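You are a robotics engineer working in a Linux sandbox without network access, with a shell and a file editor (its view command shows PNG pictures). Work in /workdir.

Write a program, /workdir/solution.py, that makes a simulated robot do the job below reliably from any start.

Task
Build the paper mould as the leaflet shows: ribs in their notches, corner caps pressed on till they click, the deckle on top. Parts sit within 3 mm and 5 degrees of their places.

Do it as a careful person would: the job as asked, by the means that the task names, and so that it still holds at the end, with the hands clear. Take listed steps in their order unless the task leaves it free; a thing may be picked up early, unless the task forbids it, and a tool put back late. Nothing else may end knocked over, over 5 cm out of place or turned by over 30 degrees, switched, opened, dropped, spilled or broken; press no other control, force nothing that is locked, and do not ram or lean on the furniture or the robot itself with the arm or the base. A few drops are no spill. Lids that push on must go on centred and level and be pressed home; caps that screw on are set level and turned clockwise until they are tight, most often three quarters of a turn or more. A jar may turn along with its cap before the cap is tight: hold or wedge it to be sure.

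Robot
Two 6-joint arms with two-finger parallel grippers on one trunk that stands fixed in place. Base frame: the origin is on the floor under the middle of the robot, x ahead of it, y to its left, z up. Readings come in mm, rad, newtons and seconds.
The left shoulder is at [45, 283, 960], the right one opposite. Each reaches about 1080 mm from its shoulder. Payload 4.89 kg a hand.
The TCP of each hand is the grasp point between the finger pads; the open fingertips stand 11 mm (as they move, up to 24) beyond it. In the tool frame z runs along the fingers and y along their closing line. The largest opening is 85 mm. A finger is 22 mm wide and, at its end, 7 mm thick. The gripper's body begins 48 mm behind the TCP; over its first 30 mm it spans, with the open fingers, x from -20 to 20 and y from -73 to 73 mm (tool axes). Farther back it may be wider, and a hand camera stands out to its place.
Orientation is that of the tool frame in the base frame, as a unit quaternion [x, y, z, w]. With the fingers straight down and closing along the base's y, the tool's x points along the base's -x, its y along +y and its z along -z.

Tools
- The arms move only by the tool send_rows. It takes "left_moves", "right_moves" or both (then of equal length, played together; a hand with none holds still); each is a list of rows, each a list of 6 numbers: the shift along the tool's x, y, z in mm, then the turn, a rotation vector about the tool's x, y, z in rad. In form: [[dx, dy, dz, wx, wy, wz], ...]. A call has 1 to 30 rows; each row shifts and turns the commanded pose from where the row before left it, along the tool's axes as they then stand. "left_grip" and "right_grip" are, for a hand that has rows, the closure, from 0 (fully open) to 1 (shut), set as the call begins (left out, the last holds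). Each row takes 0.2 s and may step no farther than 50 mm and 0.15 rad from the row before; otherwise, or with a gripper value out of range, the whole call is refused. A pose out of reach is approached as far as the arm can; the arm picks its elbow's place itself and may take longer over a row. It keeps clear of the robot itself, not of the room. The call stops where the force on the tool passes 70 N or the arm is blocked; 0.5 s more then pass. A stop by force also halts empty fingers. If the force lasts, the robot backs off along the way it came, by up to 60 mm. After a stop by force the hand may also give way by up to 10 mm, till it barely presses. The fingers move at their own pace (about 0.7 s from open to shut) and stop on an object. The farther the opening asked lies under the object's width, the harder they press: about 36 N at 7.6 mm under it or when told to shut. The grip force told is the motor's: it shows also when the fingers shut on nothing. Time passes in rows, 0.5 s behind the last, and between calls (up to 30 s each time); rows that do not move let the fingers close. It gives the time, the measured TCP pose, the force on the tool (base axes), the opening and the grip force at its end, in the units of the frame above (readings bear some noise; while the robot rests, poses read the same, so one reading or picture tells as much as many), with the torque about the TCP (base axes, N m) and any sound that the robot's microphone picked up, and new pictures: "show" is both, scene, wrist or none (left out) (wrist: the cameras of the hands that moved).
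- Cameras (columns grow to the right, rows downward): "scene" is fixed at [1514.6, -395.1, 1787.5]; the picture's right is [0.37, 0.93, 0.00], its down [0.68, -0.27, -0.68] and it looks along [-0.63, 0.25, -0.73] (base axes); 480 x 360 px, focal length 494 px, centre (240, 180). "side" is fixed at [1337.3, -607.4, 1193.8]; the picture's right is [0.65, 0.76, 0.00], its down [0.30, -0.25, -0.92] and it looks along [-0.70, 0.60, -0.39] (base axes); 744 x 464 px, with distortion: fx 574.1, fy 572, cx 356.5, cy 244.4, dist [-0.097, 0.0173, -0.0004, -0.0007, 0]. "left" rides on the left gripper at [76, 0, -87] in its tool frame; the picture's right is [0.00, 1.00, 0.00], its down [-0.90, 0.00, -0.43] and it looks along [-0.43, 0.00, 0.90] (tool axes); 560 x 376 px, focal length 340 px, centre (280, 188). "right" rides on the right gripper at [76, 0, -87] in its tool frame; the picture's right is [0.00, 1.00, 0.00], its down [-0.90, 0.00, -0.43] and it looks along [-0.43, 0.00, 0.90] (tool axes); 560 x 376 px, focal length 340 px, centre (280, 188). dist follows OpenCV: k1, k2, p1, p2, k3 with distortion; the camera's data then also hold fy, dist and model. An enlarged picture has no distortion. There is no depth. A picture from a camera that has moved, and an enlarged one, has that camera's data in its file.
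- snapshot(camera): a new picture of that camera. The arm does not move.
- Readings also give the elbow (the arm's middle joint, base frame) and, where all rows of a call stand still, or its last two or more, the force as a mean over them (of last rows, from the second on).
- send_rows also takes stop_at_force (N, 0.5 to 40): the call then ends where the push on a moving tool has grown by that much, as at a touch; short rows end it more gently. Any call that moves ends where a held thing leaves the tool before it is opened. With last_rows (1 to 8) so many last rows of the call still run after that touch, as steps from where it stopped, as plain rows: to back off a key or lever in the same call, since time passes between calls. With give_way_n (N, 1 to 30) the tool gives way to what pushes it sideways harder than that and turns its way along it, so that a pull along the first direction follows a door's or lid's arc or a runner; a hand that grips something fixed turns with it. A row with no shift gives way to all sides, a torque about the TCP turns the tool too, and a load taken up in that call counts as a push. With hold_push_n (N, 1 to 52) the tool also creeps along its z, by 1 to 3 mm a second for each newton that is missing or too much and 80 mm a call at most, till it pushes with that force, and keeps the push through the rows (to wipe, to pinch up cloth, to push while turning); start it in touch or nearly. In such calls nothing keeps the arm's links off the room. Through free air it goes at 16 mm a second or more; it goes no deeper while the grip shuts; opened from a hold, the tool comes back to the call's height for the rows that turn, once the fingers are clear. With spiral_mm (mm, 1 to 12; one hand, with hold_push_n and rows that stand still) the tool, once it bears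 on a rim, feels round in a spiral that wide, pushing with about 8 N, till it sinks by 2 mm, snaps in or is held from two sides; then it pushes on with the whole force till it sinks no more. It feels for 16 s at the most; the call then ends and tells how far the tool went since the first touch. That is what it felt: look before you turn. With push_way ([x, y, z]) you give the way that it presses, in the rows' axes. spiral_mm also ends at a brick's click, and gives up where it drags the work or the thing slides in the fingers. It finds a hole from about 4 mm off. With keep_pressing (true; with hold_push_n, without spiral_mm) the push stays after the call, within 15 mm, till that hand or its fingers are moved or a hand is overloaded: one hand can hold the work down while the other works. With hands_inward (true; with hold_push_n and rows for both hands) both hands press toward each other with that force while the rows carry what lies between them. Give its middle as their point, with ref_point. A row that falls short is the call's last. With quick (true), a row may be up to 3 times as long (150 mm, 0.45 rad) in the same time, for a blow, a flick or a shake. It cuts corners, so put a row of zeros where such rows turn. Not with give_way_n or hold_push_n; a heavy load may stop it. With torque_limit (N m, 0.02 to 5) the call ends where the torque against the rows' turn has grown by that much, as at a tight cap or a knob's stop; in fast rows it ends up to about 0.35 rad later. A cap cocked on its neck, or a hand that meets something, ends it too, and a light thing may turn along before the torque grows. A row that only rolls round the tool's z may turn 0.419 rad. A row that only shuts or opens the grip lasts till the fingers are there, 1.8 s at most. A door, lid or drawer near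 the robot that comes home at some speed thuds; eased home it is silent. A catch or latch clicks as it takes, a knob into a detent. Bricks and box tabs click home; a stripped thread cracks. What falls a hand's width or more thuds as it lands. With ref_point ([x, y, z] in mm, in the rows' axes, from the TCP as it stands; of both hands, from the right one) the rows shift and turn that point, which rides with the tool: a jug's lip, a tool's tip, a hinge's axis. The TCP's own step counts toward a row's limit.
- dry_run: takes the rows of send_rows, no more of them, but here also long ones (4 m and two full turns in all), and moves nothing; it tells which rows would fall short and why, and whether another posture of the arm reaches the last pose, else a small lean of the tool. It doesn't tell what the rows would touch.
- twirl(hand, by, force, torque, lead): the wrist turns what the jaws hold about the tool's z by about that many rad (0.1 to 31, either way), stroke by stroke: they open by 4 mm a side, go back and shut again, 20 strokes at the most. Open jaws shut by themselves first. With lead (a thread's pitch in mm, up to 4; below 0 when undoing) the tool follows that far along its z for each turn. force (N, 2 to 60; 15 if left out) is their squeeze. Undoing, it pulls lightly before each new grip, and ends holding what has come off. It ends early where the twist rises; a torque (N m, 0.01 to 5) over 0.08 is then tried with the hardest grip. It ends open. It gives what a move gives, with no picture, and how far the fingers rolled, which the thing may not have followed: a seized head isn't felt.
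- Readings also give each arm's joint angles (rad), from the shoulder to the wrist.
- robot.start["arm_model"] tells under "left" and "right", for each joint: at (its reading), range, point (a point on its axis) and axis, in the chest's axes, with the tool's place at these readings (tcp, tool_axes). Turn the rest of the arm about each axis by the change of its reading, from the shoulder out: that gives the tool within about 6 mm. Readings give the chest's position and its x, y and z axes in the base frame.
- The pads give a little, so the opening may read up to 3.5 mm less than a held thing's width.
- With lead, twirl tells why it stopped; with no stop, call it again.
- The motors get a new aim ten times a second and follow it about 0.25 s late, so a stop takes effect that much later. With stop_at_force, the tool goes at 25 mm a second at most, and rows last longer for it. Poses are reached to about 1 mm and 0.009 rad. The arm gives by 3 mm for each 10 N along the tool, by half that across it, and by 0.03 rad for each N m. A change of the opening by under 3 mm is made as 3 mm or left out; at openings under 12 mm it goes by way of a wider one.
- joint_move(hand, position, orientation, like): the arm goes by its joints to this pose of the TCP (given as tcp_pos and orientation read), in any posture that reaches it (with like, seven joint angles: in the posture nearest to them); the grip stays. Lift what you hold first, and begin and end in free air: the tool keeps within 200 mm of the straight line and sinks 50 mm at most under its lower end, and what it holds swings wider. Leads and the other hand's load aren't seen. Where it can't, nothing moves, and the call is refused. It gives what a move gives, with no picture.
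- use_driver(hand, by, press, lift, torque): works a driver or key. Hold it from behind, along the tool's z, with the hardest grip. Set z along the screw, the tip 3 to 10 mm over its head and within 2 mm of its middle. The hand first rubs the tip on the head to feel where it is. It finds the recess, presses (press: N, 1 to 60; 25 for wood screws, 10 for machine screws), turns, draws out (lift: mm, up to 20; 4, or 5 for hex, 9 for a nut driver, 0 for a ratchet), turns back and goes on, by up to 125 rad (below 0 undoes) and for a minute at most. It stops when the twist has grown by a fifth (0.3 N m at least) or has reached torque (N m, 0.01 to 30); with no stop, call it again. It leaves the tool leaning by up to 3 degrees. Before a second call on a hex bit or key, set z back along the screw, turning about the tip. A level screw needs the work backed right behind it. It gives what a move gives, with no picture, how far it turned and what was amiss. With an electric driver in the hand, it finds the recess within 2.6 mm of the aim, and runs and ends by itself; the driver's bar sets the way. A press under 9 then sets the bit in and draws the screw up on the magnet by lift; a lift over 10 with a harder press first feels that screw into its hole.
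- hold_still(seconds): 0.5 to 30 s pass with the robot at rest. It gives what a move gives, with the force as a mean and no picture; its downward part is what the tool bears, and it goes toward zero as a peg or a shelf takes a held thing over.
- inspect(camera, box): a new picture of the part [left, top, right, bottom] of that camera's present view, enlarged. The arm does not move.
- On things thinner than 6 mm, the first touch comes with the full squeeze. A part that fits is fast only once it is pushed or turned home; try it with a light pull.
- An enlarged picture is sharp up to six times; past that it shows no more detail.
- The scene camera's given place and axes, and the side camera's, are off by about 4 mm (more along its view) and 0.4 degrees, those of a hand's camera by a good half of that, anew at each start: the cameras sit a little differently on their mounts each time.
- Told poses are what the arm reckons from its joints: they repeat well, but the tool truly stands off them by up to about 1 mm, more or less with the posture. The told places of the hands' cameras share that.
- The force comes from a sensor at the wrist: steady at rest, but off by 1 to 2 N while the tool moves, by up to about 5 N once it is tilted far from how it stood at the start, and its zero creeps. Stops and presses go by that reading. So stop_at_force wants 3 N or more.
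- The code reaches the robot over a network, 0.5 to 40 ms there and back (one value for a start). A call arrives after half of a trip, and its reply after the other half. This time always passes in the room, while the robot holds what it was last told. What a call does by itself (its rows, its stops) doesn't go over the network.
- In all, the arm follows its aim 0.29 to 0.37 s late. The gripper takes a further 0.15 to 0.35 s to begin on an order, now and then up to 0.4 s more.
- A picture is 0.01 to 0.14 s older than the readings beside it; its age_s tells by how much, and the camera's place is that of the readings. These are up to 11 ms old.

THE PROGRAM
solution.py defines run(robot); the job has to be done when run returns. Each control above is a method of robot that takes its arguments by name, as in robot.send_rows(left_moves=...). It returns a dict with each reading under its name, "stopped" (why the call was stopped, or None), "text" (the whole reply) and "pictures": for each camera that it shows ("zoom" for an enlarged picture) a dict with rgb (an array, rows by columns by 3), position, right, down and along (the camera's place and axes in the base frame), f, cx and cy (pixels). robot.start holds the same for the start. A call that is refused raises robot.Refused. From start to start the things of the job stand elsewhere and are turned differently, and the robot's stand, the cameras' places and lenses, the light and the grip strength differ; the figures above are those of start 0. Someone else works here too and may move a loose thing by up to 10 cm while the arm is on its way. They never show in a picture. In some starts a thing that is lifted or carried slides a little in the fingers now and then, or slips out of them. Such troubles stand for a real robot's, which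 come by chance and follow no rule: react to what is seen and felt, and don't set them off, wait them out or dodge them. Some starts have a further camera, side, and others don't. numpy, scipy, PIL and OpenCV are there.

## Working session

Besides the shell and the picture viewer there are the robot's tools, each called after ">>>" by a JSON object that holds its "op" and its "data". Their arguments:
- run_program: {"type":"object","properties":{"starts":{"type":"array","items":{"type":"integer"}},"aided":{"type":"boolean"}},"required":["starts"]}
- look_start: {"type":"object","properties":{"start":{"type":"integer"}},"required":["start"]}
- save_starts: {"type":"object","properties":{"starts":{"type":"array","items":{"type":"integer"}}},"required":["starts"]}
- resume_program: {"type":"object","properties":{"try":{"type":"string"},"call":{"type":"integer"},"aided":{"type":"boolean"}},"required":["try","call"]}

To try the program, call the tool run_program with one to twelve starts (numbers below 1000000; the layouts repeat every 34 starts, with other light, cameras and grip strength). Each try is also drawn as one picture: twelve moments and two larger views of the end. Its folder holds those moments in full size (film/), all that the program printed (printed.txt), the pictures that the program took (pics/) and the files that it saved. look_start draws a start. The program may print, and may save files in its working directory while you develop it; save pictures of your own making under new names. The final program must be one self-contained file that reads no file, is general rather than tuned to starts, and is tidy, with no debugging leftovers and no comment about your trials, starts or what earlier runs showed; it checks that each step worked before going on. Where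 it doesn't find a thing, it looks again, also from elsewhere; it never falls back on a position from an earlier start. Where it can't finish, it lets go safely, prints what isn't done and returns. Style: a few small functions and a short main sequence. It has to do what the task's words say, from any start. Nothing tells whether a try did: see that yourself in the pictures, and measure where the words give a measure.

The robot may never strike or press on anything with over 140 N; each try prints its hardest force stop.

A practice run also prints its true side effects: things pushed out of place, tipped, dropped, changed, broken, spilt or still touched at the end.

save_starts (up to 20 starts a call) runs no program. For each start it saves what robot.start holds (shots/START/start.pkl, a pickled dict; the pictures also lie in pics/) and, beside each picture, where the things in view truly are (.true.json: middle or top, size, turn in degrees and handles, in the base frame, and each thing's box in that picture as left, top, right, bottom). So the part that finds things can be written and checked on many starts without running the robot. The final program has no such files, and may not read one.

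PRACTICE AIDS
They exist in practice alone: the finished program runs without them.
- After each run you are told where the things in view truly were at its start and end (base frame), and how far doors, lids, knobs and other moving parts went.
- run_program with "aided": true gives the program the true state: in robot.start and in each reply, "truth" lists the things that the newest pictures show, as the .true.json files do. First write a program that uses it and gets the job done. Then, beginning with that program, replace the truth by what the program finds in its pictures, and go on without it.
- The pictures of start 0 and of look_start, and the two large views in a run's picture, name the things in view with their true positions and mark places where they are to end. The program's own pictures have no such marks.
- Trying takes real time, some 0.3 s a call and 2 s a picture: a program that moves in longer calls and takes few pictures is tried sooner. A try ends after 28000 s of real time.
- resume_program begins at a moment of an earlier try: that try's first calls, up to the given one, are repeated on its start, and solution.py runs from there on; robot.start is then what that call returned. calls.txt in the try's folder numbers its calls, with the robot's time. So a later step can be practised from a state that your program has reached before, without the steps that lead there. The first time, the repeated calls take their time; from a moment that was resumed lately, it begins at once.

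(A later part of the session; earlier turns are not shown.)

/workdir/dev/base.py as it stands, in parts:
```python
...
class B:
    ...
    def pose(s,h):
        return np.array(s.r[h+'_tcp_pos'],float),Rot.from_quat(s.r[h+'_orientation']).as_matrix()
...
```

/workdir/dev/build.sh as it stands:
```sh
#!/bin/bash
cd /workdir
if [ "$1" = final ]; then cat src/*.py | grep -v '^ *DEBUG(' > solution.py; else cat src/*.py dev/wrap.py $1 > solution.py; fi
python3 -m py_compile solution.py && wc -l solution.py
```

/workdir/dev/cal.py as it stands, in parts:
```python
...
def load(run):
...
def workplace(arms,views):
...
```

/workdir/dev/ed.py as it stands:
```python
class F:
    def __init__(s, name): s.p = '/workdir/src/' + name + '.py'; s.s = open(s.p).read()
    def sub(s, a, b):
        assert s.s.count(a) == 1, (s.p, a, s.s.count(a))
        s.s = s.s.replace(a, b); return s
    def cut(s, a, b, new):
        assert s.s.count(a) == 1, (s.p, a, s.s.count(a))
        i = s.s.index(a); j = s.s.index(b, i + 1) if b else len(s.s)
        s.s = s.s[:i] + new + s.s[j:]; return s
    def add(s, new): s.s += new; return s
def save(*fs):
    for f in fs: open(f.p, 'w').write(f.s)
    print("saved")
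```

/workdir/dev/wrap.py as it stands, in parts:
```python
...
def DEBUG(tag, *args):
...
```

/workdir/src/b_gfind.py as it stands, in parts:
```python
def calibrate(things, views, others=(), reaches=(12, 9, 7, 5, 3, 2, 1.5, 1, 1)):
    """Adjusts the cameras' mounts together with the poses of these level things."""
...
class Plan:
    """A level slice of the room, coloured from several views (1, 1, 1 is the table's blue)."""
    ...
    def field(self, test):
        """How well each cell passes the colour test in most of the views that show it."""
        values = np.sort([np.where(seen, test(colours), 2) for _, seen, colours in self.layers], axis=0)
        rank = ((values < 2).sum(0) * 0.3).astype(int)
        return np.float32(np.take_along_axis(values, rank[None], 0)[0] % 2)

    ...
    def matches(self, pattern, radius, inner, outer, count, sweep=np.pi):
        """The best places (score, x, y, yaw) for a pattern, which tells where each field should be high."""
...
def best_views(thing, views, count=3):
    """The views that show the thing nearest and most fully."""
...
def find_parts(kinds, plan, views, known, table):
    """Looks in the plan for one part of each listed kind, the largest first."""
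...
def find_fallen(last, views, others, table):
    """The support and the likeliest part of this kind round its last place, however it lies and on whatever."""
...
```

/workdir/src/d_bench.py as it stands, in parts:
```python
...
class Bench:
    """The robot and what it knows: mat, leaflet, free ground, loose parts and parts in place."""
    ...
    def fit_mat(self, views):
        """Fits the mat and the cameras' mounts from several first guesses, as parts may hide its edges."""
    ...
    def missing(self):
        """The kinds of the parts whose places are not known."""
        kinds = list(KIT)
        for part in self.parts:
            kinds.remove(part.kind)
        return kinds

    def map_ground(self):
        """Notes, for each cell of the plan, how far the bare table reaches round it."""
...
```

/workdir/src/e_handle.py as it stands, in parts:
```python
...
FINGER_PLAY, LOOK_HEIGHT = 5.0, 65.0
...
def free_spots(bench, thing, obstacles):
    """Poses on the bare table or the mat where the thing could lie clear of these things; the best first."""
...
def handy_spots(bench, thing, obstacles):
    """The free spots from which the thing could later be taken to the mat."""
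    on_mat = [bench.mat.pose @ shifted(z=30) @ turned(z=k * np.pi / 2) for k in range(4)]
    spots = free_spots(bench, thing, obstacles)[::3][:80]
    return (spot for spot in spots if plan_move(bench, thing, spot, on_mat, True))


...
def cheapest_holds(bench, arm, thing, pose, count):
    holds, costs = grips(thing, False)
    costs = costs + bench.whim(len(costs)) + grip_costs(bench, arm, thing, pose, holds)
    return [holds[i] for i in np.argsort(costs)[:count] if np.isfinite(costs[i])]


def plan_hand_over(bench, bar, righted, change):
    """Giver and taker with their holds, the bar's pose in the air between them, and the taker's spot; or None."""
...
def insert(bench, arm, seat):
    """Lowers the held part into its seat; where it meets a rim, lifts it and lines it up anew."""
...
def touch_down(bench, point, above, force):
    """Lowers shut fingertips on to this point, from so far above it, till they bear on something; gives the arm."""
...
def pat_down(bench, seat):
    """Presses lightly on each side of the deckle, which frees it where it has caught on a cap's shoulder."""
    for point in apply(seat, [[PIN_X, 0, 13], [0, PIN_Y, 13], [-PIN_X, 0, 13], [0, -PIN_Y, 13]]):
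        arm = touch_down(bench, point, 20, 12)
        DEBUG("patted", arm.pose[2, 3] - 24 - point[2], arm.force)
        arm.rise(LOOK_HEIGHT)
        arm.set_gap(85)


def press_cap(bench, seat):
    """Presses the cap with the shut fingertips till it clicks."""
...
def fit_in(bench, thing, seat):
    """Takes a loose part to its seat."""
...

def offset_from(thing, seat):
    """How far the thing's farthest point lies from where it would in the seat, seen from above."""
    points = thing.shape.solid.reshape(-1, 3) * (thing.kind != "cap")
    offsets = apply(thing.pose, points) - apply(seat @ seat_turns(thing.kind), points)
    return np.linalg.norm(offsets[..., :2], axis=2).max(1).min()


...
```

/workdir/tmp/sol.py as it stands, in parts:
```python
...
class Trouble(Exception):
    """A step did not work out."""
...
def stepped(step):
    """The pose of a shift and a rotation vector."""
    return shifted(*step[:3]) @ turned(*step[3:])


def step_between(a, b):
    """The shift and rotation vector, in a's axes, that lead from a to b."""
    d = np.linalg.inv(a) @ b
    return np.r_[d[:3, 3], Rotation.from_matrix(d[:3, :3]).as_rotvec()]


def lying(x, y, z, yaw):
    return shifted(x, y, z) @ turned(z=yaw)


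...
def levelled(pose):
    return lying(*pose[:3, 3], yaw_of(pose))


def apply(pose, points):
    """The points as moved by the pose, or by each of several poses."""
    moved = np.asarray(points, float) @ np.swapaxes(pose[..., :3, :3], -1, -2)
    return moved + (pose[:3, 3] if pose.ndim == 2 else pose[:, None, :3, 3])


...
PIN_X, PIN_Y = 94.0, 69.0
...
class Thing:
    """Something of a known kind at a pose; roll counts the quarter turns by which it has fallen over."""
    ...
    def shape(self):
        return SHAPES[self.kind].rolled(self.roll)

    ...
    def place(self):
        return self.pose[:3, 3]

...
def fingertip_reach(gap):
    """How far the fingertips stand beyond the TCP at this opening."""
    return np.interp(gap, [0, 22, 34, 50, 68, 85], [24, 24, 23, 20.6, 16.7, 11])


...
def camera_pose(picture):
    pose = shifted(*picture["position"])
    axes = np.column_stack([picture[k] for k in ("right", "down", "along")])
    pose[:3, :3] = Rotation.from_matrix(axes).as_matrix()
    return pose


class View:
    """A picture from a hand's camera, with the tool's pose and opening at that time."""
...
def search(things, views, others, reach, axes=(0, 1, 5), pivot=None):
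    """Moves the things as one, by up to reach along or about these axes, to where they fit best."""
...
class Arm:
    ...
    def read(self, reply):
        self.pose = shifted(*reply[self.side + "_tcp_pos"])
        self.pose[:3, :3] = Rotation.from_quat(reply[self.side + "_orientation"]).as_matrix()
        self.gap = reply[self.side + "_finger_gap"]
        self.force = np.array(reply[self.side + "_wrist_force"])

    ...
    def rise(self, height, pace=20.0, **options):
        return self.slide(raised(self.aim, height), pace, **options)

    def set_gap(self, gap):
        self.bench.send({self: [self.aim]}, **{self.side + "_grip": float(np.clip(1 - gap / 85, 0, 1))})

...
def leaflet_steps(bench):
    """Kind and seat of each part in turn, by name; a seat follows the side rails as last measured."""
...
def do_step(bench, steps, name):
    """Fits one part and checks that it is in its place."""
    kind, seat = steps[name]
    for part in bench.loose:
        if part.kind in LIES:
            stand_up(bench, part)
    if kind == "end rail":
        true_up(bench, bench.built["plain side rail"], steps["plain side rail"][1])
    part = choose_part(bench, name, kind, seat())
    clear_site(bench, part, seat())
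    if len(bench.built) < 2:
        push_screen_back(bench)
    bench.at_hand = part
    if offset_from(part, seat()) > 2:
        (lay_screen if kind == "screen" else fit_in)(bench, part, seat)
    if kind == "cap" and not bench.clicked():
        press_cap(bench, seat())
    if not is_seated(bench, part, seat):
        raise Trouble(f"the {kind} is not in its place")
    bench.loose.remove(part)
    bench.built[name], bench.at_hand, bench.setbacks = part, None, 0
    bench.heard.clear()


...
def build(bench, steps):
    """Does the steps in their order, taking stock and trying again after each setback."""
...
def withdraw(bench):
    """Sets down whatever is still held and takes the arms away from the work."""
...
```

```bash
cd /workdir; sed -n '/^class Thing/,$p' src/a_geom.py; sed -n 95,186p src/a_geom.py; cat dev/fake.py | head -60
```

```text
class Thing:
    """Something of a known kind at a pose; roll counts the quarter turns by which it has fallen over."""

    def __init__(self, kind, pose, roll=0):
        self.kind, self.pose, self.roll = kind, pose, roll

    def at(self, pose):
        return Thing(self.kind, pose, self.roll)

    @property
    def shape(self):
        return SHAPES[self.kind].rolled(self.roll)

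    @property
    def width(self):
        return SECTIONS[self.kind][self.roll % 2]

    @property
    def height(self):
        return SECTIONS[self.kind][1 - self.roll % 2]

    @property
    def leans(self):
        return np.abs(self.pose[2, :2]) @ self.shape.half > 3

    @property
    def settled(self):
        """Its pose, made level unless it leans."""
        return self.pose if self.leans else levelled(self.pose)

    @property
    def place(self):
        return self.pose[:3, 3]

    @property
    def radius(self):
        return np.linalg.norm(self.shape.half)

    @property
    def outline(self):
        """Points along its edges."""
        return apply(self.pose, self.shape.edges[self.shape.rank < max(0.1, 12 / len(self.shape.rank)), :3])

    def distance(self, points):
        return box_distance(apply(np.linalg.inv(self.pose), points), self.shape.solid)

    def plan_distance(self, points):
        """Distance as seen from above."""
        return box_distance(apply(np.linalg.inv(levelled(self.pose)), points)[..., :2], self.shape.solid[:, :, :2])

    def top_at(self, points):
        """The height of its top over each of the points, or 0 where it is not there."""
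        local, solid = apply(np.linalg.inv(levelled(self.pose)), points)[..., None, :2], self.shape.solid
        over = ((local >= solid[:, 0, :2]) & (local <= solid[:, 1, :2])).all(-1)
        return (over * (self.place[2] + solid[:, 1, 2])).max(-1)


def fingertip_reach(gap):
    """How far the fingertips stand beyond the TCP at this opening."""
    return np.interp(gap, [0, 22, 34, 50, 68, 85], [24, 24, 23, 20.6, 16.7, 11])


def finger_boxes(gap):
    """Pads, finger backs and knuckles in the tool's frame."""
    tip, y = fingertip_reach(gap), gap / 2
    one = np.array([box(-11, 11, y, y + 8, tip - 38, tip), box(-8, 8, y, y + 15, tip - 44, tip - 5),
                    box(-15, 15, y, y + 14, -60, tip - 40), box(-15, 15, y, y + 32, -60, tip - 48)])
    other = one.copy()
    other[:, :, 1] = -one[:, ::-1, 1]
    return np.vstack([one, other])
        self.boxes = np.array(boxes, float).reshape(-1, 2, 3)
        cores = [box(x - r, x + r, y - r, y + r, z0, z1) for x, y, r, z0, z1 in posts]
        self.solid = np.array(list(boxes) + cores)
        self.half, self.frame = np.abs(self.solid[:, :, :2]).max((0, 1)), np.eye(4)
        edges = [self._box_edges(b) for b in self.boxes] + [self._rim_edges(*rim) for rim in rims]
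        self.edges = np.vstack(edges)
        self.rank = (np.arange(len(self.edges)) * 0.618034) % 1

    def _box_edges(self, b):
        """Points and directions, a millimetre apart, where this box gives the solid an edge."""
        found = []
        for axis, i, j in itertools.product(range(3), (0, 1), (0, 1)):
            u, v = (axis + 1) % 3, (axis + 2) % 3
            along = np.arange(b[0, axis] + 1, b[1, axis] - 0.9)
            edge = np.zeros((len(along), 6))
            edge[:, axis], edge[:, u], edge[:, v], edge[:, 3 + axis] = along, b[i, u], b[j, v], 1
            around = [s * np.eye(3)[u] + t * np.eye(3)[v] for s in (-0.1, 0.1) for t in (-0.1, 0.1)]
            filled = sum(box_distance(edge[:, :3] + d, self.boxes) <= 0 for d in around)
            found.append(edge[filled == 1])
        return np.vstack(found)

    @staticmethod
    def _rim_edges(x, y, z, radius):
        a = np.linspace(0, 2 * np.pi, int(12 * radius), endpoint=False)
        c, s = np.cos(a), np.sin(a)
        return np.c_[x + radius * c, y + radius * s, z + 0 * a, -s, c, 0 * a]

    def _placed(self, edges):
        return np.c_[apply(self.frame, edges[:, :3]), edges[:, 3:] @ self.frame[:3, :3].T]

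    @lru_cache(maxsize=None)
    def rolled(self, quarters):
        """The shape as it lies after so many quarter turns about x; its frame leads from this one to it."""
        turn, shape = turned(x=quarters * np.pi / 2), copy.copy(self)
        if quarters:
            corners = apply(turn, (self.boxes if len(self.boxes) else self.solid).reshape(-1, 3))
            shape.frame = shifted(0, -(corners.min(0) + corners.max(0))[1] / 2, -corners.min(0)[2]) @ turn
            shape.boxes, shape.solid = (np.sort(apply(shape.frame, b), axis=1) for b in (self.boxes, self.solid))
            shape.edges = shape._placed(self.edges)
        return shape

    def outline(self, eye, density):
        """That share of the edge points, with the flanks and near feet of the posts as seen from the eye."""
        found, eye = [np.zeros((0, 6))], apply(np.linalg.inv(self.frame), eye)
        for x, y, radius, z0, z1 in self.posts:
            to_eye = eye[:2] - (x, y)
            off = np.linalg.norm(to_eye)
            if off > 4 * radius:
                foot = self._rim_edges(x, y, z0, radius)[::int(np.ceil(1.5 / density))]
                found.append(foot[(foot[:, :2] - (x, y)) @ to_eye > 0.3 * radius * off])
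                z = np.arange(z0 + 1, z1 - 0.5, 0.7 / min(density, 1))
                for side in (-1, 1):
                    a = np.arctan2(to_eye[1], to_eye[0]) + side * np.arccos(radius / off)
                    flank = np.tile([x + radius * np.cos(a), y + radius * np.sin(a), 0, 0, 0, 1], (len(z), 1))
                    flank[:, 2] = z
                    found.append(flank)
        return np.vstack([self.edges[self.rank < density], self._placed(np.vstack(found))])


PIN_X, PIN_Y = 94.0, 69.0
CORNERS = [(sx * PIN_X, sy * PIN_Y) for sx in (-1, 1) for sy in (-1, 1)]
NOTCHES = (-51.0, -17.0, 17.0, 51.0)
NOTCH_FLOOR, FRAME_HEIGHT, PIN_TOP, SCREEN_THICKNESS = 8.0, 22.0, 34.0, 2.5
MAT_THICKNESS, REST_HEIGHT, CAP_HEIGHT = 2.0, 16.0, 15.5


def side_rail_shape():
    """Its notches open towards +y."""
    cuts = [-82.5] + [x + d for x in NOTCHES for d in (-4.4, 4.4)] + [82.5]
    teeth = [box(a, b, -1, 11, NOTCH_FLOOR, 22) for a, b in zip(cuts[::2], cuts[1::2])]
    body = [box(-82.5, 82.5, -11, -1, 0, 22), box(-82.5, 82.5, -1, 11, 0, NOTCH_FLOOR),
            box(-105, -82.5, -11, 11, 0, 11), box(82.5, 105, -11, 11, 0, 11)]
    return Shape(body + teeth, posts=[(x, 0, 3, 11, 31) for x in (-PIN_X, PIN_X)],
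                 rims=[(x, 0, PIN_TOP, 1.8) for x in (-PIN_X, PIN_X)])


SHAPES = {
    "mat": Shape([box(-125, 125, -100, 100, MAT_THICKNESS - 0.7, MAT_THICKNESS)]),
    "screen": Shape([box(-105, 105, -80, 80, 0, SCREEN_THICKNESS)],
                    rims=[(x, y, SCREEN_THICKNESS, 3.5) for x, y in CORNERS]),
    "deckle": Shape([box(-105, 105, -80, -58, 0, 13), box(-105, 105, 58, 80, 0, 13),
                     box(-105, -83, -58, 58, 0, 13), box(83, 105, -58, 58, 0, 13)],
                    rims=[(x, y, 13, 7.5) for x, y in CORNERS]),
    "side rail": side_rail_shape(),
    "end rail": Shape([box(-80, 80, -11, 11, 11, 22), box(-57.5, 57.5, -11, 11, 0, 11)],
                      rims=[(x, 0, z, 3.5) for x in (-PIN_Y, PIN_Y) for z in (11, 22)]),
    "rib": Shape([box(-68.5, 68.5, -4, 4, 0, 14)]),
    "cap": Shape(posts=[(0, 0, 6.5, 0, 11)], rims=[(0, 0, CAP_HEIGHT, 4.0)]),
    "pin": Shape(posts=[(0, 0, 3, -1, 6.5)], rims=[(0, 0, PIN_TOP - FRAME_HEIGHT - SCREEN_THICKNESS, 1.8)]),
}
SECTIONS = {"side rail": (22, 22), "end rail": (22, 22), "rib": (8, 14), "cap": (13, 11), "deckle": (22, 13)}

"""a bench without robot, from the truth of a layout"""
from dbg import *
from lay import truth
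S.DEBUG=lambda *a:None
KIND={'labelled side rail':'side rail','plain side rail':'side rail','end rail':'end rail','mould rib':'rib','wire screen':'screen','deckle frame':'deckle','corner cap':'cap'}
class R: pass
def bench(k):
    r=R(); r.start=pickle.load(open(f'/workdir/shots/{k}/start.pkl','rb'))
    return S.Bench(r)
def things(k):
    out=[]
    for t in truth(k):
        if t['name'] not in KIND: continue
        kind=KIND[t['name']]; yaw=np.radians(t['yaw'])+(np.pi/2 if kind in('rib','end rail') else 0)
        p=S.lying(t['centre'][0],t['centre'][1],t['foot_top_z'][0],yaw)
        if not any(o.kind==kind and np.linalg.norm(o.place-p[:3,3])<5 for o in out): out.append(S.Thing(kind,p))
    return out
def leaflet(k):
    t=[t for t in truth(k) if t['name']=='mould leaflet'][0]
    return S.lying(t['centre'][0],t['centre'][1],740,np.radians(t['yaw']))@S.shifted(y=-100)
def mat(k):
    st=pickle.load(open(f'/workdir/shots/{k%34}/start.pkl','rb')); best=None
    g=np.array([(x,y,742.) for x in range(-120,121,8) for y in range(-96,97,8)])
    for x in range(500,901,50):
        for y in range(-180,221,50):
            sc=0
            for cam in ('scene','left','right'):
                p=st['pictures'][cam]; d=g+(x,y,0)-p['position']; z=d@p['along']
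                u=(p['cx']+p['f']*(d@p['right'])/z).astype(int); v=(p['cy']+p['f']*(d@p['down'])/z).astype(int)
                rgb=np.asarray(p['rgb'],float); ok=(u>=0)&(v>=0)&(u<rgb.shape[1])&(v<rgb.shape[0])
                c=rgb[v[ok],u[ok]]
                sc+=(((c[:,1]>=c[:,0])&(c[:,1]>c[:,2]-4)&(c[:,1]<110)&(c[:,1]>22)).sum()-((c[:,2]>c[:,0]+18)&(c[:,2]>90)).sum())*(3 if cam=='scene' else 1)
            if best is None or sc>best[0]: best=(sc,x,y)
    return S.lying(best[1],best[2],740,0)
def full(k):
    b=bench(k); b.leaflet=leaflet(k); b.loose=things(k); b.mat=S.Thing('mat',mat(k)); return b
```

```bash
cd /workdir/dev && python3 - <<'EOF'
from ed import *
e=F('e_handle')
e.sub('''    """Presses lightly on each side of the deckle, which frees it where it has caught on a cap's shoulder."""
    for point in apply(seat, [[PIN_X, 0, 13], [0, PIN_Y, 13], [-PIN_X, 0, 13], [0, -PIN_Y, 13]]):
        arm = touch_down(bench, point, 20, 12)
        DEBUG("patted", arm.pose[2, 3] - 24 - point[2], arm.force)
        arm.rise(LOOK_HEIGHT)
        arm.set_gap(85)
''','''    """Presses lightly on each side of the deckle, to free it from a cap's shoulder; tells if it is felt to lie flat."""
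    heights = []
    for point in apply(seat, [[PIN_X, 0, 13], [0, PIN_Y, 13], [-PIN_X, 0, 13], [0, -PIN_Y, 13]]):
        arm = touch_down(bench, point, 20, 12)
        heights.append(arm.pose[2, 3] - fingertip_reach(0) - point[2])
        DEBUG("patted", heights[-1], arm.force, arm.side)
        arm.rise(LOOK_HEIGHT)
        arm.set_gap(85)
    return max(heights) < 4 and np.ptp(heights) < 2.5
''')
e.sub('''def offset_from(thing, seat):''','''def settle_deckle(bench, deckle, seat):
    """Pats the deckle down; lifts it and fits it anew where it still hangs."""
    for _ in range(2):
        if pat_down(bench, seat()) or pat_down(bench, seat()):
            return
        fit_in(bench, deckle, seat)
    if not pat_down(bench, seat()):
        raise Trouble("the deckle does not lie flat")


def offset_from(thing, seat):''')
save(e)
e=F('f_main')
e.sub('''        press_cap(bench, seat())
    if not is_seated''','''        press_cap(bench, seat())
    if kind == "deckle":
        settle_deckle(bench, part, seat)
    if not is_seated''')
save(e)
EOF
cd /workdir; cat > dev/mkres.py <<'EOF'
"""Writes the head of a probe that rebuilds the bench for resume_program: mkres.py RUN OUT"""
import sys,pickle
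sys.path.insert(0,'/workdir/dev')
from cal import *
run=sys.argv[1]; k=int(run.split('start')[1])
st=pickle.load(open(f'/workdir/shots/{k}/start.pkl','rb'))
def plain(v):
    if isinstance(v,dict): return {a:plain(b) for a,b in v.items() if a not in('rgb','text')}
    if isinstance(v,(list,tuple,np.ndarray)): return [plain(x) for x in v]
    return v.item() if isinstance(v,np.generic) else v
arms,views=load(run)
score,mat,plan=workplace(arms,views[:8])
sheet = plan.matches(leaflet_pattern, 270, plan.field(is_paper), plan.field(is_table), 1, 1.2)[0]
vs=views[8:]+best_views(mat,views[:8],4)
search([mat],vs,(),15.0); print(calibrate([mat],vs),mat.place)
info=dict(start=plain(st),mat=plain(levelled(mat.pose)),sheet=plain(sheet),blue={s:plain(a.table_blue) for s,a in arms.items()},
  mount={s:plain(step_between(a.told_mount,a.mount)) for s,a in arms.items()})
open(sys.argv[2],'w').write(f'''
_I = {info!r}
def resumed(robot):
    now = robot.start
    start = dict(_I["start"]); start["pictures"] = {{k: dict(p, rgb=np.zeros((376, 560, 3), np.uint8)) for k, p in start["pictures"].items()}}
    robot.start = start
    b = Bench(robot); DEBUG("bench", b)
    for a in b.arms:
        a.read(now); a.aim = a.pose; a.mount = a.told_mount @ stepped(np.array(_I["mount"][a.side])); a.table_blue = np.array(_I["blue"][a.side])
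        a.parked = np.linalg.norm(a.pose[:3, 3] - a.home[:3, 3]) < 30
    b.mat = Thing("mat", np.array(_I["mat"])); b.table = b.mat.place[2]
    b.leaflet = lying(*_I["sheet"][1:3], b.table, _I["sheet"][3])
    return b
''')
EOF
python3 dev/mkres.py 039_start219 tmp/r219.py && cat tmp/r219.py - > dev/p13.py <<'EOF'
def _run(robot):
    b = resumed(robot); steps = leaflet_steps(b)
    b.built["labelled side rail"] = Thing("side rail", lying(599.3, -149.6, 742, -0.005))
    b.built["plain side rail"] = Thing("side rail", lying(600, -11.4, 742, np.pi - 0.005))
    for name, (kind, seat) in list(steps.items())[2:-1]: b.built[name] = Thing(kind, seat())
    b.loose = [Thing("deckle", steps["deckle"][1]())]
    build(b, steps); withdraw(b); print(list(b.built)[-1])
EOF
dev/build.sh dev/p13.py
```

```text
saved
saved
0.8271474019088016 [600.31 -79.62 738.46]
2154 solution.py
```

>>> {"op": "resume_program", "data": {"try": "039_start219", "call": 518, "aided": true}}

```text
start 219: the program ran to its end; ended at 736 s after 30 calls; force stops 0; side effects: none; picture: runs/041_start219/film.png
truly, at the start (base frame, mm): labelled side rail middle [604.0, -144.0, 759.0], turned 0.0 degrees; plain side rail middle [573.0, -229.0, 757.0], turned -164.0 degrees; end rail middle [416.0, -205.0, 751.0], turned -1.0 degrees; end rail middle [327.0, -193.0, 751.0], turned -9.0 degrees; mould rib middle [598.0, -60.0, 749.0], turned -99.0 degrees; mould rib middle [956.0, 23.0, 747.0], turned 170.0 degrees; mould rib middle [847.0, -200.0, 747.0], turned 23.0 degrees; mould rib middle [1013.0, -164.0, 747.0], turned -8.0 degrees; wire screen middle [351.0, 4.0, 757.0], turned -4.0 degrees; deckle frame middle [782.0, 1.0, 748.0], turned 96.0 degrees; corner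 cap middle [574.0, -294.0, 748.0], turned -35.0 degrees; corner cap middle [608.0, 64.0, 748.0], turned -3.0 degrees; corner cap middle [500.0, -95.0, 750.0], turned 32.0 degrees; mould leaflet middle [664.0, 237.0, 873.0], turned 2.0 degrees
truly, at the end (base frame, mm): labelled side rail middle [599.0, -150.0, 759.0], turned 0.0 degrees; plain side rail middle [601.0, -11.0, 759.0], turned 180.0 degrees; end rail middle [506.0, -80.0, 753.0], turned -1.0 degrees; end rail middle [694.0, -80.0, 753.0], turned 0.0 degrees; mould rib middle [549.0, -82.0, 757.0], turned 0.0 degrees; mould rib middle [617.0, -81.0, 757.0], turned 179.0 degrees; mould rib middle [583.0, -82.0, 757.0], turned -1.0 degrees; mould rib middle [651.0, -80.0, 757.0], turned 0.0 degrees; wire screen middle [600.0, -80.0, 765.0], turned 0.0 degrees; deckle frame middle [599.0, -80.0, 773.0], turned 180.0 degrees; corner cap middle [693.0, -150.0, 775.0], turned -35.0 degrees; corner cap middle [507.0, -11.0, 775.0], turned 1.0 degrees; corner cap middle [505.0, -149.0, 775.0], turned 32.0 degrees
deckle
```

```bash
cd /workdir; cat runs/041_start219/log.txt | cut -c1-200; echo; cat runs/039_start213/calls.txt | awk '{printf "%s:%s:%s ", $1,$2,substr($4,1,3)}' | cut -c1-200; ls runs/039_start213/pics/*.png | wc -l
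```

```text
#0 STEP deckle
#3 patted -0.10 [-2.5 -0.9  8.4] right
#8 patted -0.10 [-3.2 -1.6 10.5] right
#13 patted -0.10 [-0.2  0.5 -0.3] right
#18 patted 0.10 [-3.2 -1.1  9.2] right
#24 frame 0.99 [-0.17 -0.29 -0.22|-0 -1 2.0] (v22 v23 v24)
#24   single <deckle [599.5 -80.8 766.3] -0.2> 0.99 (0.99)
#24 placed <deckle [599.5 -80.8 766.3] -0.2> True 0.02 (v22 v23 v24)
#25 put back P[599.  -46.8 902.8][-179.9  -25.8  -89.8] 84.70 v25
#30 end 735.60 71.69 1.13

1:1.1:sen 2:2.0:sen 3:4.5:sen 4:6.2:sen 5:6.3:sna 6:8.2:sen 7:8.2:sna 8:10.6:sen 9:10.6:sna 10:12.5:sen 11:12.6:sna 12:16.3:sen 13:18.6:sen 14:18.6:sna 15:20.6:sen 16:20.6:sna 17:22.9:sen 18:23.0:sna 
239
```

View /workdir/runs/039_start213/film.png

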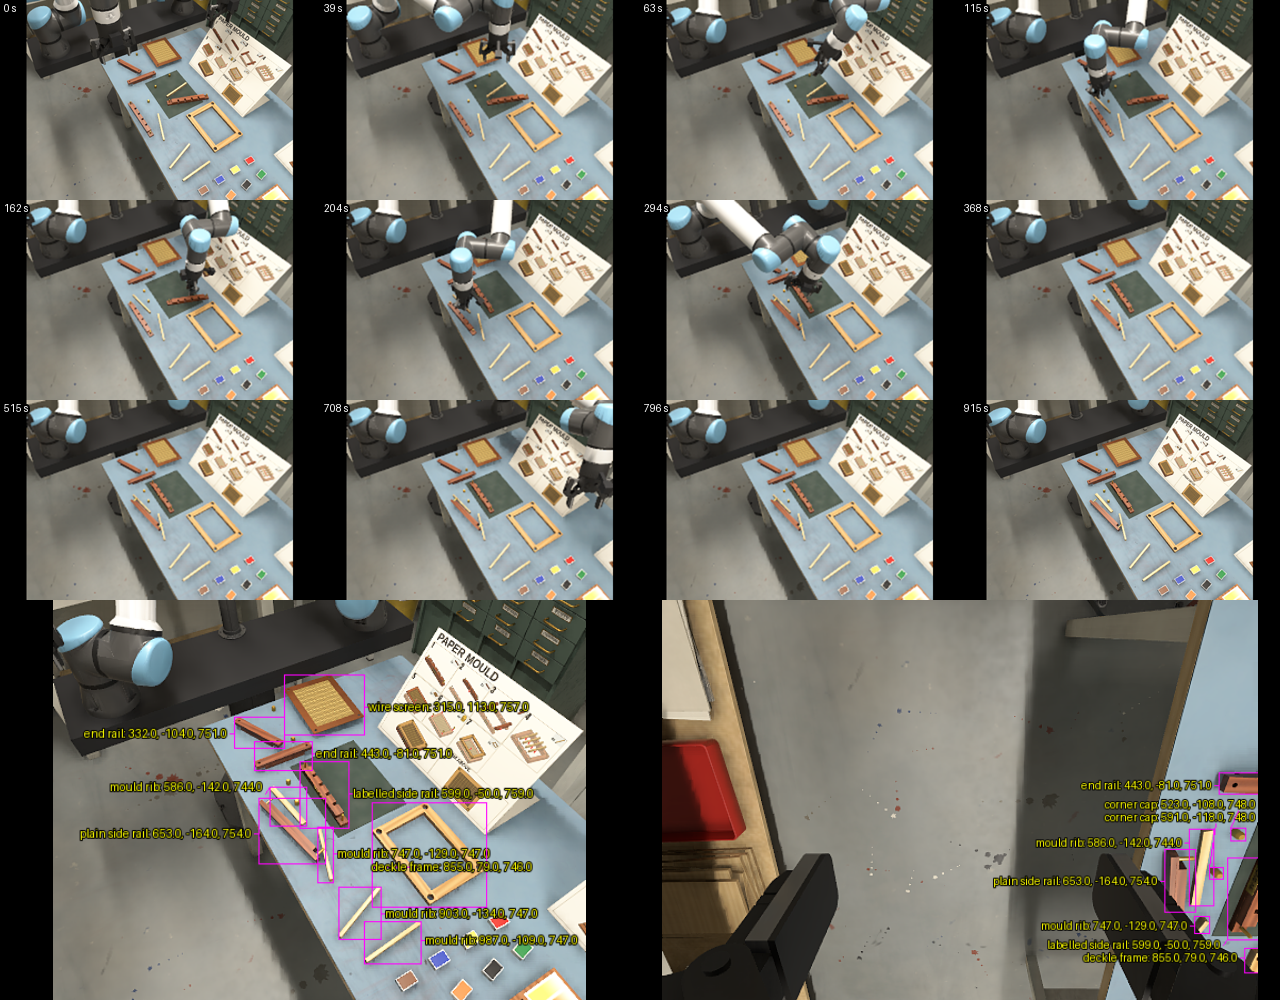

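```bash
cd /workdir; python3 - <<'EOF'
import glob,os,json
fs=sorted(glob.glob('runs/039_start213/pics/*.png'),key=lambda f:int(os.path.basename(f).split('_')[0]))[4:]
calls=[l.split() for l in open('runs/039_start213/calls.txt')]
shots=[c for c in calls if c[3] in('snapshot','inspect')]
print(len(fs),len(shots))
out=[]
for f,c in zip(fs,shots):
    p=json.load(open(f[:-3]+'json'))
    if 215<float(c[1])<420 or float(c[1])>850: out.append(f"{c[0]}@{float(c[1]):.0f} {os.path.basename(f)[:-4]} {[round(v) for v in p['position']]}")
print(' | '.join(out))
EOF
```

```text
235 235
138@218 165_right [581, -224, 1022] | 140@221 167_right [721, -222, 1022] | 142@222 169_right [721, -102, 1021] | 144@224 171_right [580, -103, 1022] | 146@231 174_right [674, -316, 988] | 148@235 176_right [640, -66, 987] | 150@243 178_right [583, -202, 923] | 161@260 191_right [596, 20, 1022] | 162@260 192_zoom [596, 20, 1022] | 163@260 193_zoom [596, 20, 1022] | 165@262 195_right [577, -214, 1022] | 167@264 197_right [718, -213, 1022] | 169@265 199_right [717, -93, 1022] | 171@266 201_right [576, -93, 1022] | 173@277 204_right [673, -286, 991] | 175@282 206_right [626, -39, 990] | 180@298 212_right [598, 21, 1021] | 181@298 213_zoom [598, 21, 1022] | 182@298 214_zoom [598, 21, 1022] | 185@305 217_left [338, 110, 1138] | 187@307 219_left [578, 110, 1138] | 189@310 222_left [819, 108, 1138] | 191@312 224_left [999, 107, 1138] | 194@320 227_right [337, -127, 1141] | 196@322 229_right [577, -128, 1141] | 198@324 231_right [819, -128, 1141] | 200@327 234_right [1001, -130, 1141] | 203@338 237_left [267, 60, 1038] | 205@339 239_left [429, 60, 1038] | 207@341 241_left [598, 59, 1038] | 209@343 243_left [769, 58, 1038] | 211@346 246_left [929, 58, 1038] | 214@354 249_right [266, -180, 1041] | 216@356 251_right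 [428, -179, 1041] | 218@357 253_right [597, -179, 1041] | 220@359 255_right [769, -179, 1042] | 222@361 257_right [930, -179, 1042] | 225@370 261_left [348, 180, 1036] | 227@372 263_left [518, 180, 1037] | 229@374 265_left [688, 178, 1037] | 231@376 267_left [859, 178, 1037] | 234@383 270_right [346, -60, 1042] | 236@385 272_right [517, -60, 1042] | 238@386 274_right [687, -59, 1041] | 240@389 277_right [861, -59, 1042] | 243@399 280_left [337, 110, 1137] | 245@401 282_left [578, 109, 1138] | 247@404 284_left [818, 109, 1139] | 249@406 286_left [998, 107, 1139] | 252@414 290_right [337, -130, 1141] | 254@416 292_right [578, -130, 1142] | 256@418 294_right [820, -128, 1141] | 522@851 573_right [597, -184, 1042] | 524@853 575_right [768, -180, 1040] | 526@855 577_right [930, -178, 1039] | 529@867 580_left [607, -182, 928] | 536@877 587_left [558, 88, 913] | 538@879 589_left [565, 88, 864] | 539@879 590_zoom [565, 88, 864] | 544@886 596_left [568, 87, 865] | 545@886 597_zoom [568, 87, 865] | 547@888 599_left [573, 87, 864] | 548@888 600_zoom [573, 87, 864] | 550@890 602_left [574, 87, 865] | 551@890 603_zoom [574, 87, 865] | 554@894 606_left [576, 87, 865] | 555@894 607_zoom [576, 87, 865] | 557@895 609_left [577, 87, 865] | 558@895 610_zoom [577, 87, 865] | 560@897 612_left [577, 86, 865] | 561@897 613_zoom [577, 86, 865]
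```

```bash
cd /workdir; python3 - <<'EOF'
from PIL import Image, ImageDraw
fs=['165_right','174_right','178_right','195_right','204_right','206_right','580_left','587_left','612_left']
W,H=560,376
im=Image.new('RGB',(W*3,H*3))
for i,f in enumerate(fs):
    t=Image.open(f'runs/039_start213/pics/{f}.png').convert('RGB').resize((W,H)); ImageDraw.Draw(t).text((4,4),f,fill='red')
    im.paste(t,(W*(i%3),H*(i//3)))
im.save('tmp/m213.png')
EOF
```

```text
(no output)
```

View /workdir/tmp/m213.png

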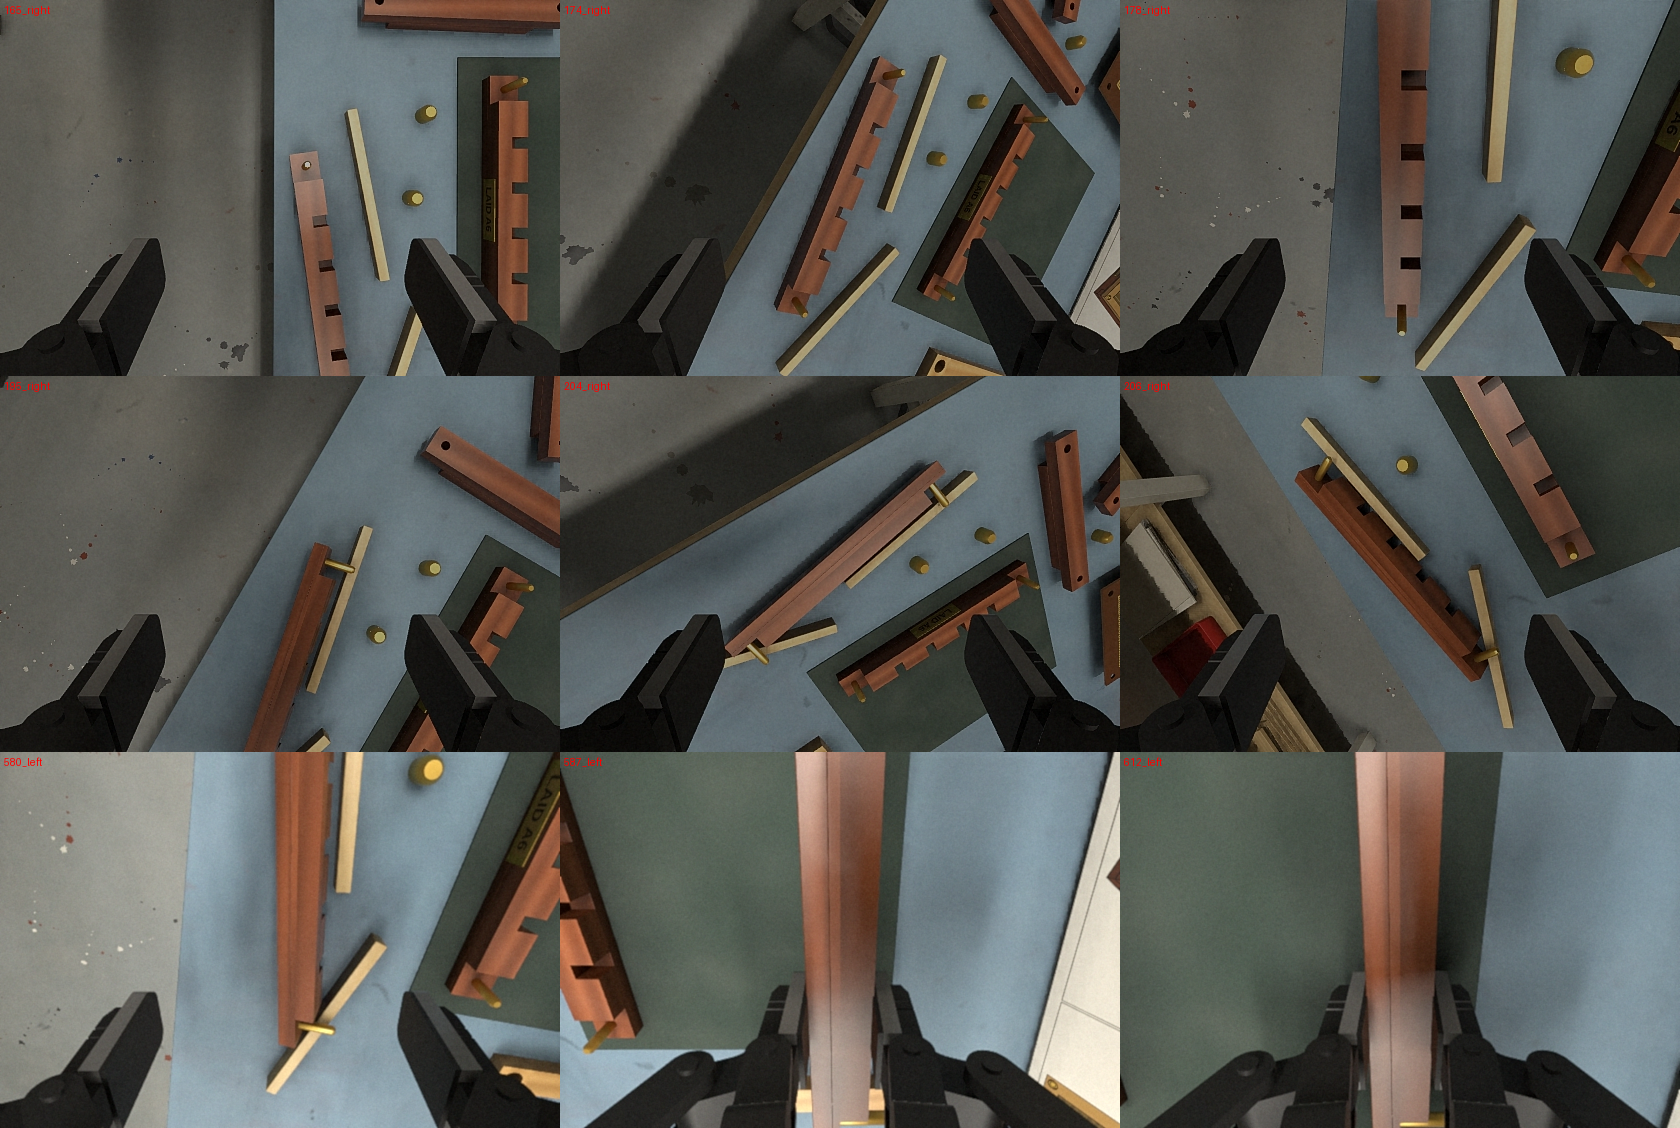

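```bash
cd /workdir; cat > dev/off.py <<'EOF'
"""A real Bench, rebuilt offline from a run's pictures."""
import sys,pickle
sys.path.insert(0,'/workdir/dev')
import cal
from cal import *
class R: pass
def view_of(b,run,name):
    f=f'/workdir/runs/{run}/pics/{name}'
    p=json.load(open(f+'.json')); p['rgb']=np.array(Image.open(f+'.png').convert('RGB'))
    a=b.arms[0 if 'left' in name else 1]; keep=a.pose
    a.pose=camera_pose(p)@np.linalg.inv(a.told_mount); v=View(p,a); a.pose=keep
    return v
def names(run):
    return [os.path.basename(f)[:-4] for f in sorted(glob.glob(f'/workdir/runs/{run}/pics/*.png'),key=lambda f:int(os.path.basename(f).split('_')[0])) if not os.path.basename(f).startswith('000')]
def bench_of(run):
    r=R(); r.start=pickle.load(open(f'/workdir/shots/{int(run.split("start")[1])}/start.pkl','rb'))
    b=Bench(r); views=[view_of(b,run,n) for n in names(run)[:20]]
    score,b.mat,plan=workplace({a.side:a for a in b.arms},views[:8])
    sheet = plan.matches(leaflet_pattern, 270, plan.field(is_paper), plan.field(is_table), 1, 1.2)[0]
    b.leaflet=lying(*sheet[1:3], b.table, sheet[3])
    b.fit_mat(views[8:]+best_views(b.mat,views[:8],4)); b.table=b.mat.place[2]
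    b.plan = Plan(views, (*b.mat.place[:2] + (40, 20), b.table + 8), (500, 340))
    b.loose=find_parts(b.missing(),b.plan,views,[],b.table); b.map_ground()
    return b
def fm(t): return f"<{t.kind}{'~'*t.roll} {t.place.round(1)} {Rotation.from_matrix(t.pose[:3,:3]).as_euler('xyz',degrees=True).round(1)}>"
EOF
cat > dev/o213.py <<'EOF'
from off import *
run='039_start213'
b=bench_of(run); print(*map(fm,b.loose),b.missing(),sep='\n')
b.loose=[p for p in b.loose if p.kind!='side rail' and not(p.kind in('rib','cap') and np.linalg.norm(p.place[:2]-(560,20))<100)]
b.built['labelled side rail']=Thing('side rail',lying(599,-50,742,0))
vs=[view_of(b,run,n) for n in('165_right','167_right','169_right','171_right')]
plan=Plan(vs,(560,-80,748),(250,200)); new=find_parts(['rib','cap'],plan,vs,b.parts,b.table); print(*map(fm,new)); b.loose+=new+[Thing('cap',lying(396,-28,740,0))]
vs=[view_of(b,run,n) for n in('195_right','197_right','199_right','201_right','204_right','206_right')]
f,rail=find_fallen(Thing('side rail',lying(647,-153,800,0)),vs,b.parts+[b.mat],b.table); print(f,fm(rail),rail.leans)
b.loose.append(rail)
righted = Thing(rail.kind, levelled(rail.pose), 0 if rail.roll == 3 else rail.roll - 1)
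for t in(rail,righted): print('free',len(free_spots(b,t,[b.site]+b.parts)),'handy',len(list(handy_spots(b,t,[b.site]+b.parts))),'with site',len(free_spots(b,t,[p for p in b.parts if p is not rail])))
for a in b.arms: print(a.side,len(cheapest_holds(b,a,rail,rail.pose,3000)))
change = rail.shape.frame @ np.linalg.inv(righted.shape.frame)
print(plan_hand_over(b,rail,righted,change) is not None)
pickle.dump([(p.kind,p.pose,p.roll) for p in b.loose],open('/workdir/tmp/loose213.pkl','wb'))
EOF
cd dev; time python3 o213.py
```

```text
<screen [314.3 112.1 755.8] [-0.3 -0.  -3.2]>
<deckle [855.3  78.9 738.6] [0.1 0.1 1.2]>
<side rail [ 659.5 -199.2  739.5] [-0.9 -0.   2.8]>
<side rail [680.9  54.4 741.4] [   1.    -0.  -108.5]>
<end rail [442.6 -81.4 740. ] [ -0.6   0.  -92.2]>
<end rail [ 331.1 -103.9  739.7] [ 0.9  0.  25.7]>
<rib [ 745.1 -136.7  738.8] [ -1.5   0.1 -18.5]>
<rib [ 902.6 -134.3  738.8] [  0.7  -0.  -69.7]>
<rib [600.3  40.5 740.7] [  1.9  -0.  -79. ]>
<rib [ 987.6 -110.3  739. ] [  1.3   0.  -86.1]>
<cap [ 590.1 -119.2  739. ] [-0.2 -0.  -0. ]>
<cap [527.2 -45.1 739.4] [-0.4  0.   0. ]>
<cap [256.2 -20.9 739.2] [ 0.1  0.  -0. ]>
<cap [495.6  60.3 739.7] [0. 0. 0.]>
[]
<rib [ 587.  -156.7  738.6] [-1. -0. 11.]> <cap [ 522.4 -108.5  739.1] [ 0.1  0.  -0. ]>
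0.638728323699422 <side rail~~~ [ 651.5 -161.4  743.6] [20.6  0.  11.3]> True
free 0 handy 0 with site 21
free 0 handy 0 with site 33
left 50
right 72
False
real	0m29.401s
user	0m36.452s
sys	0m0.901s
```

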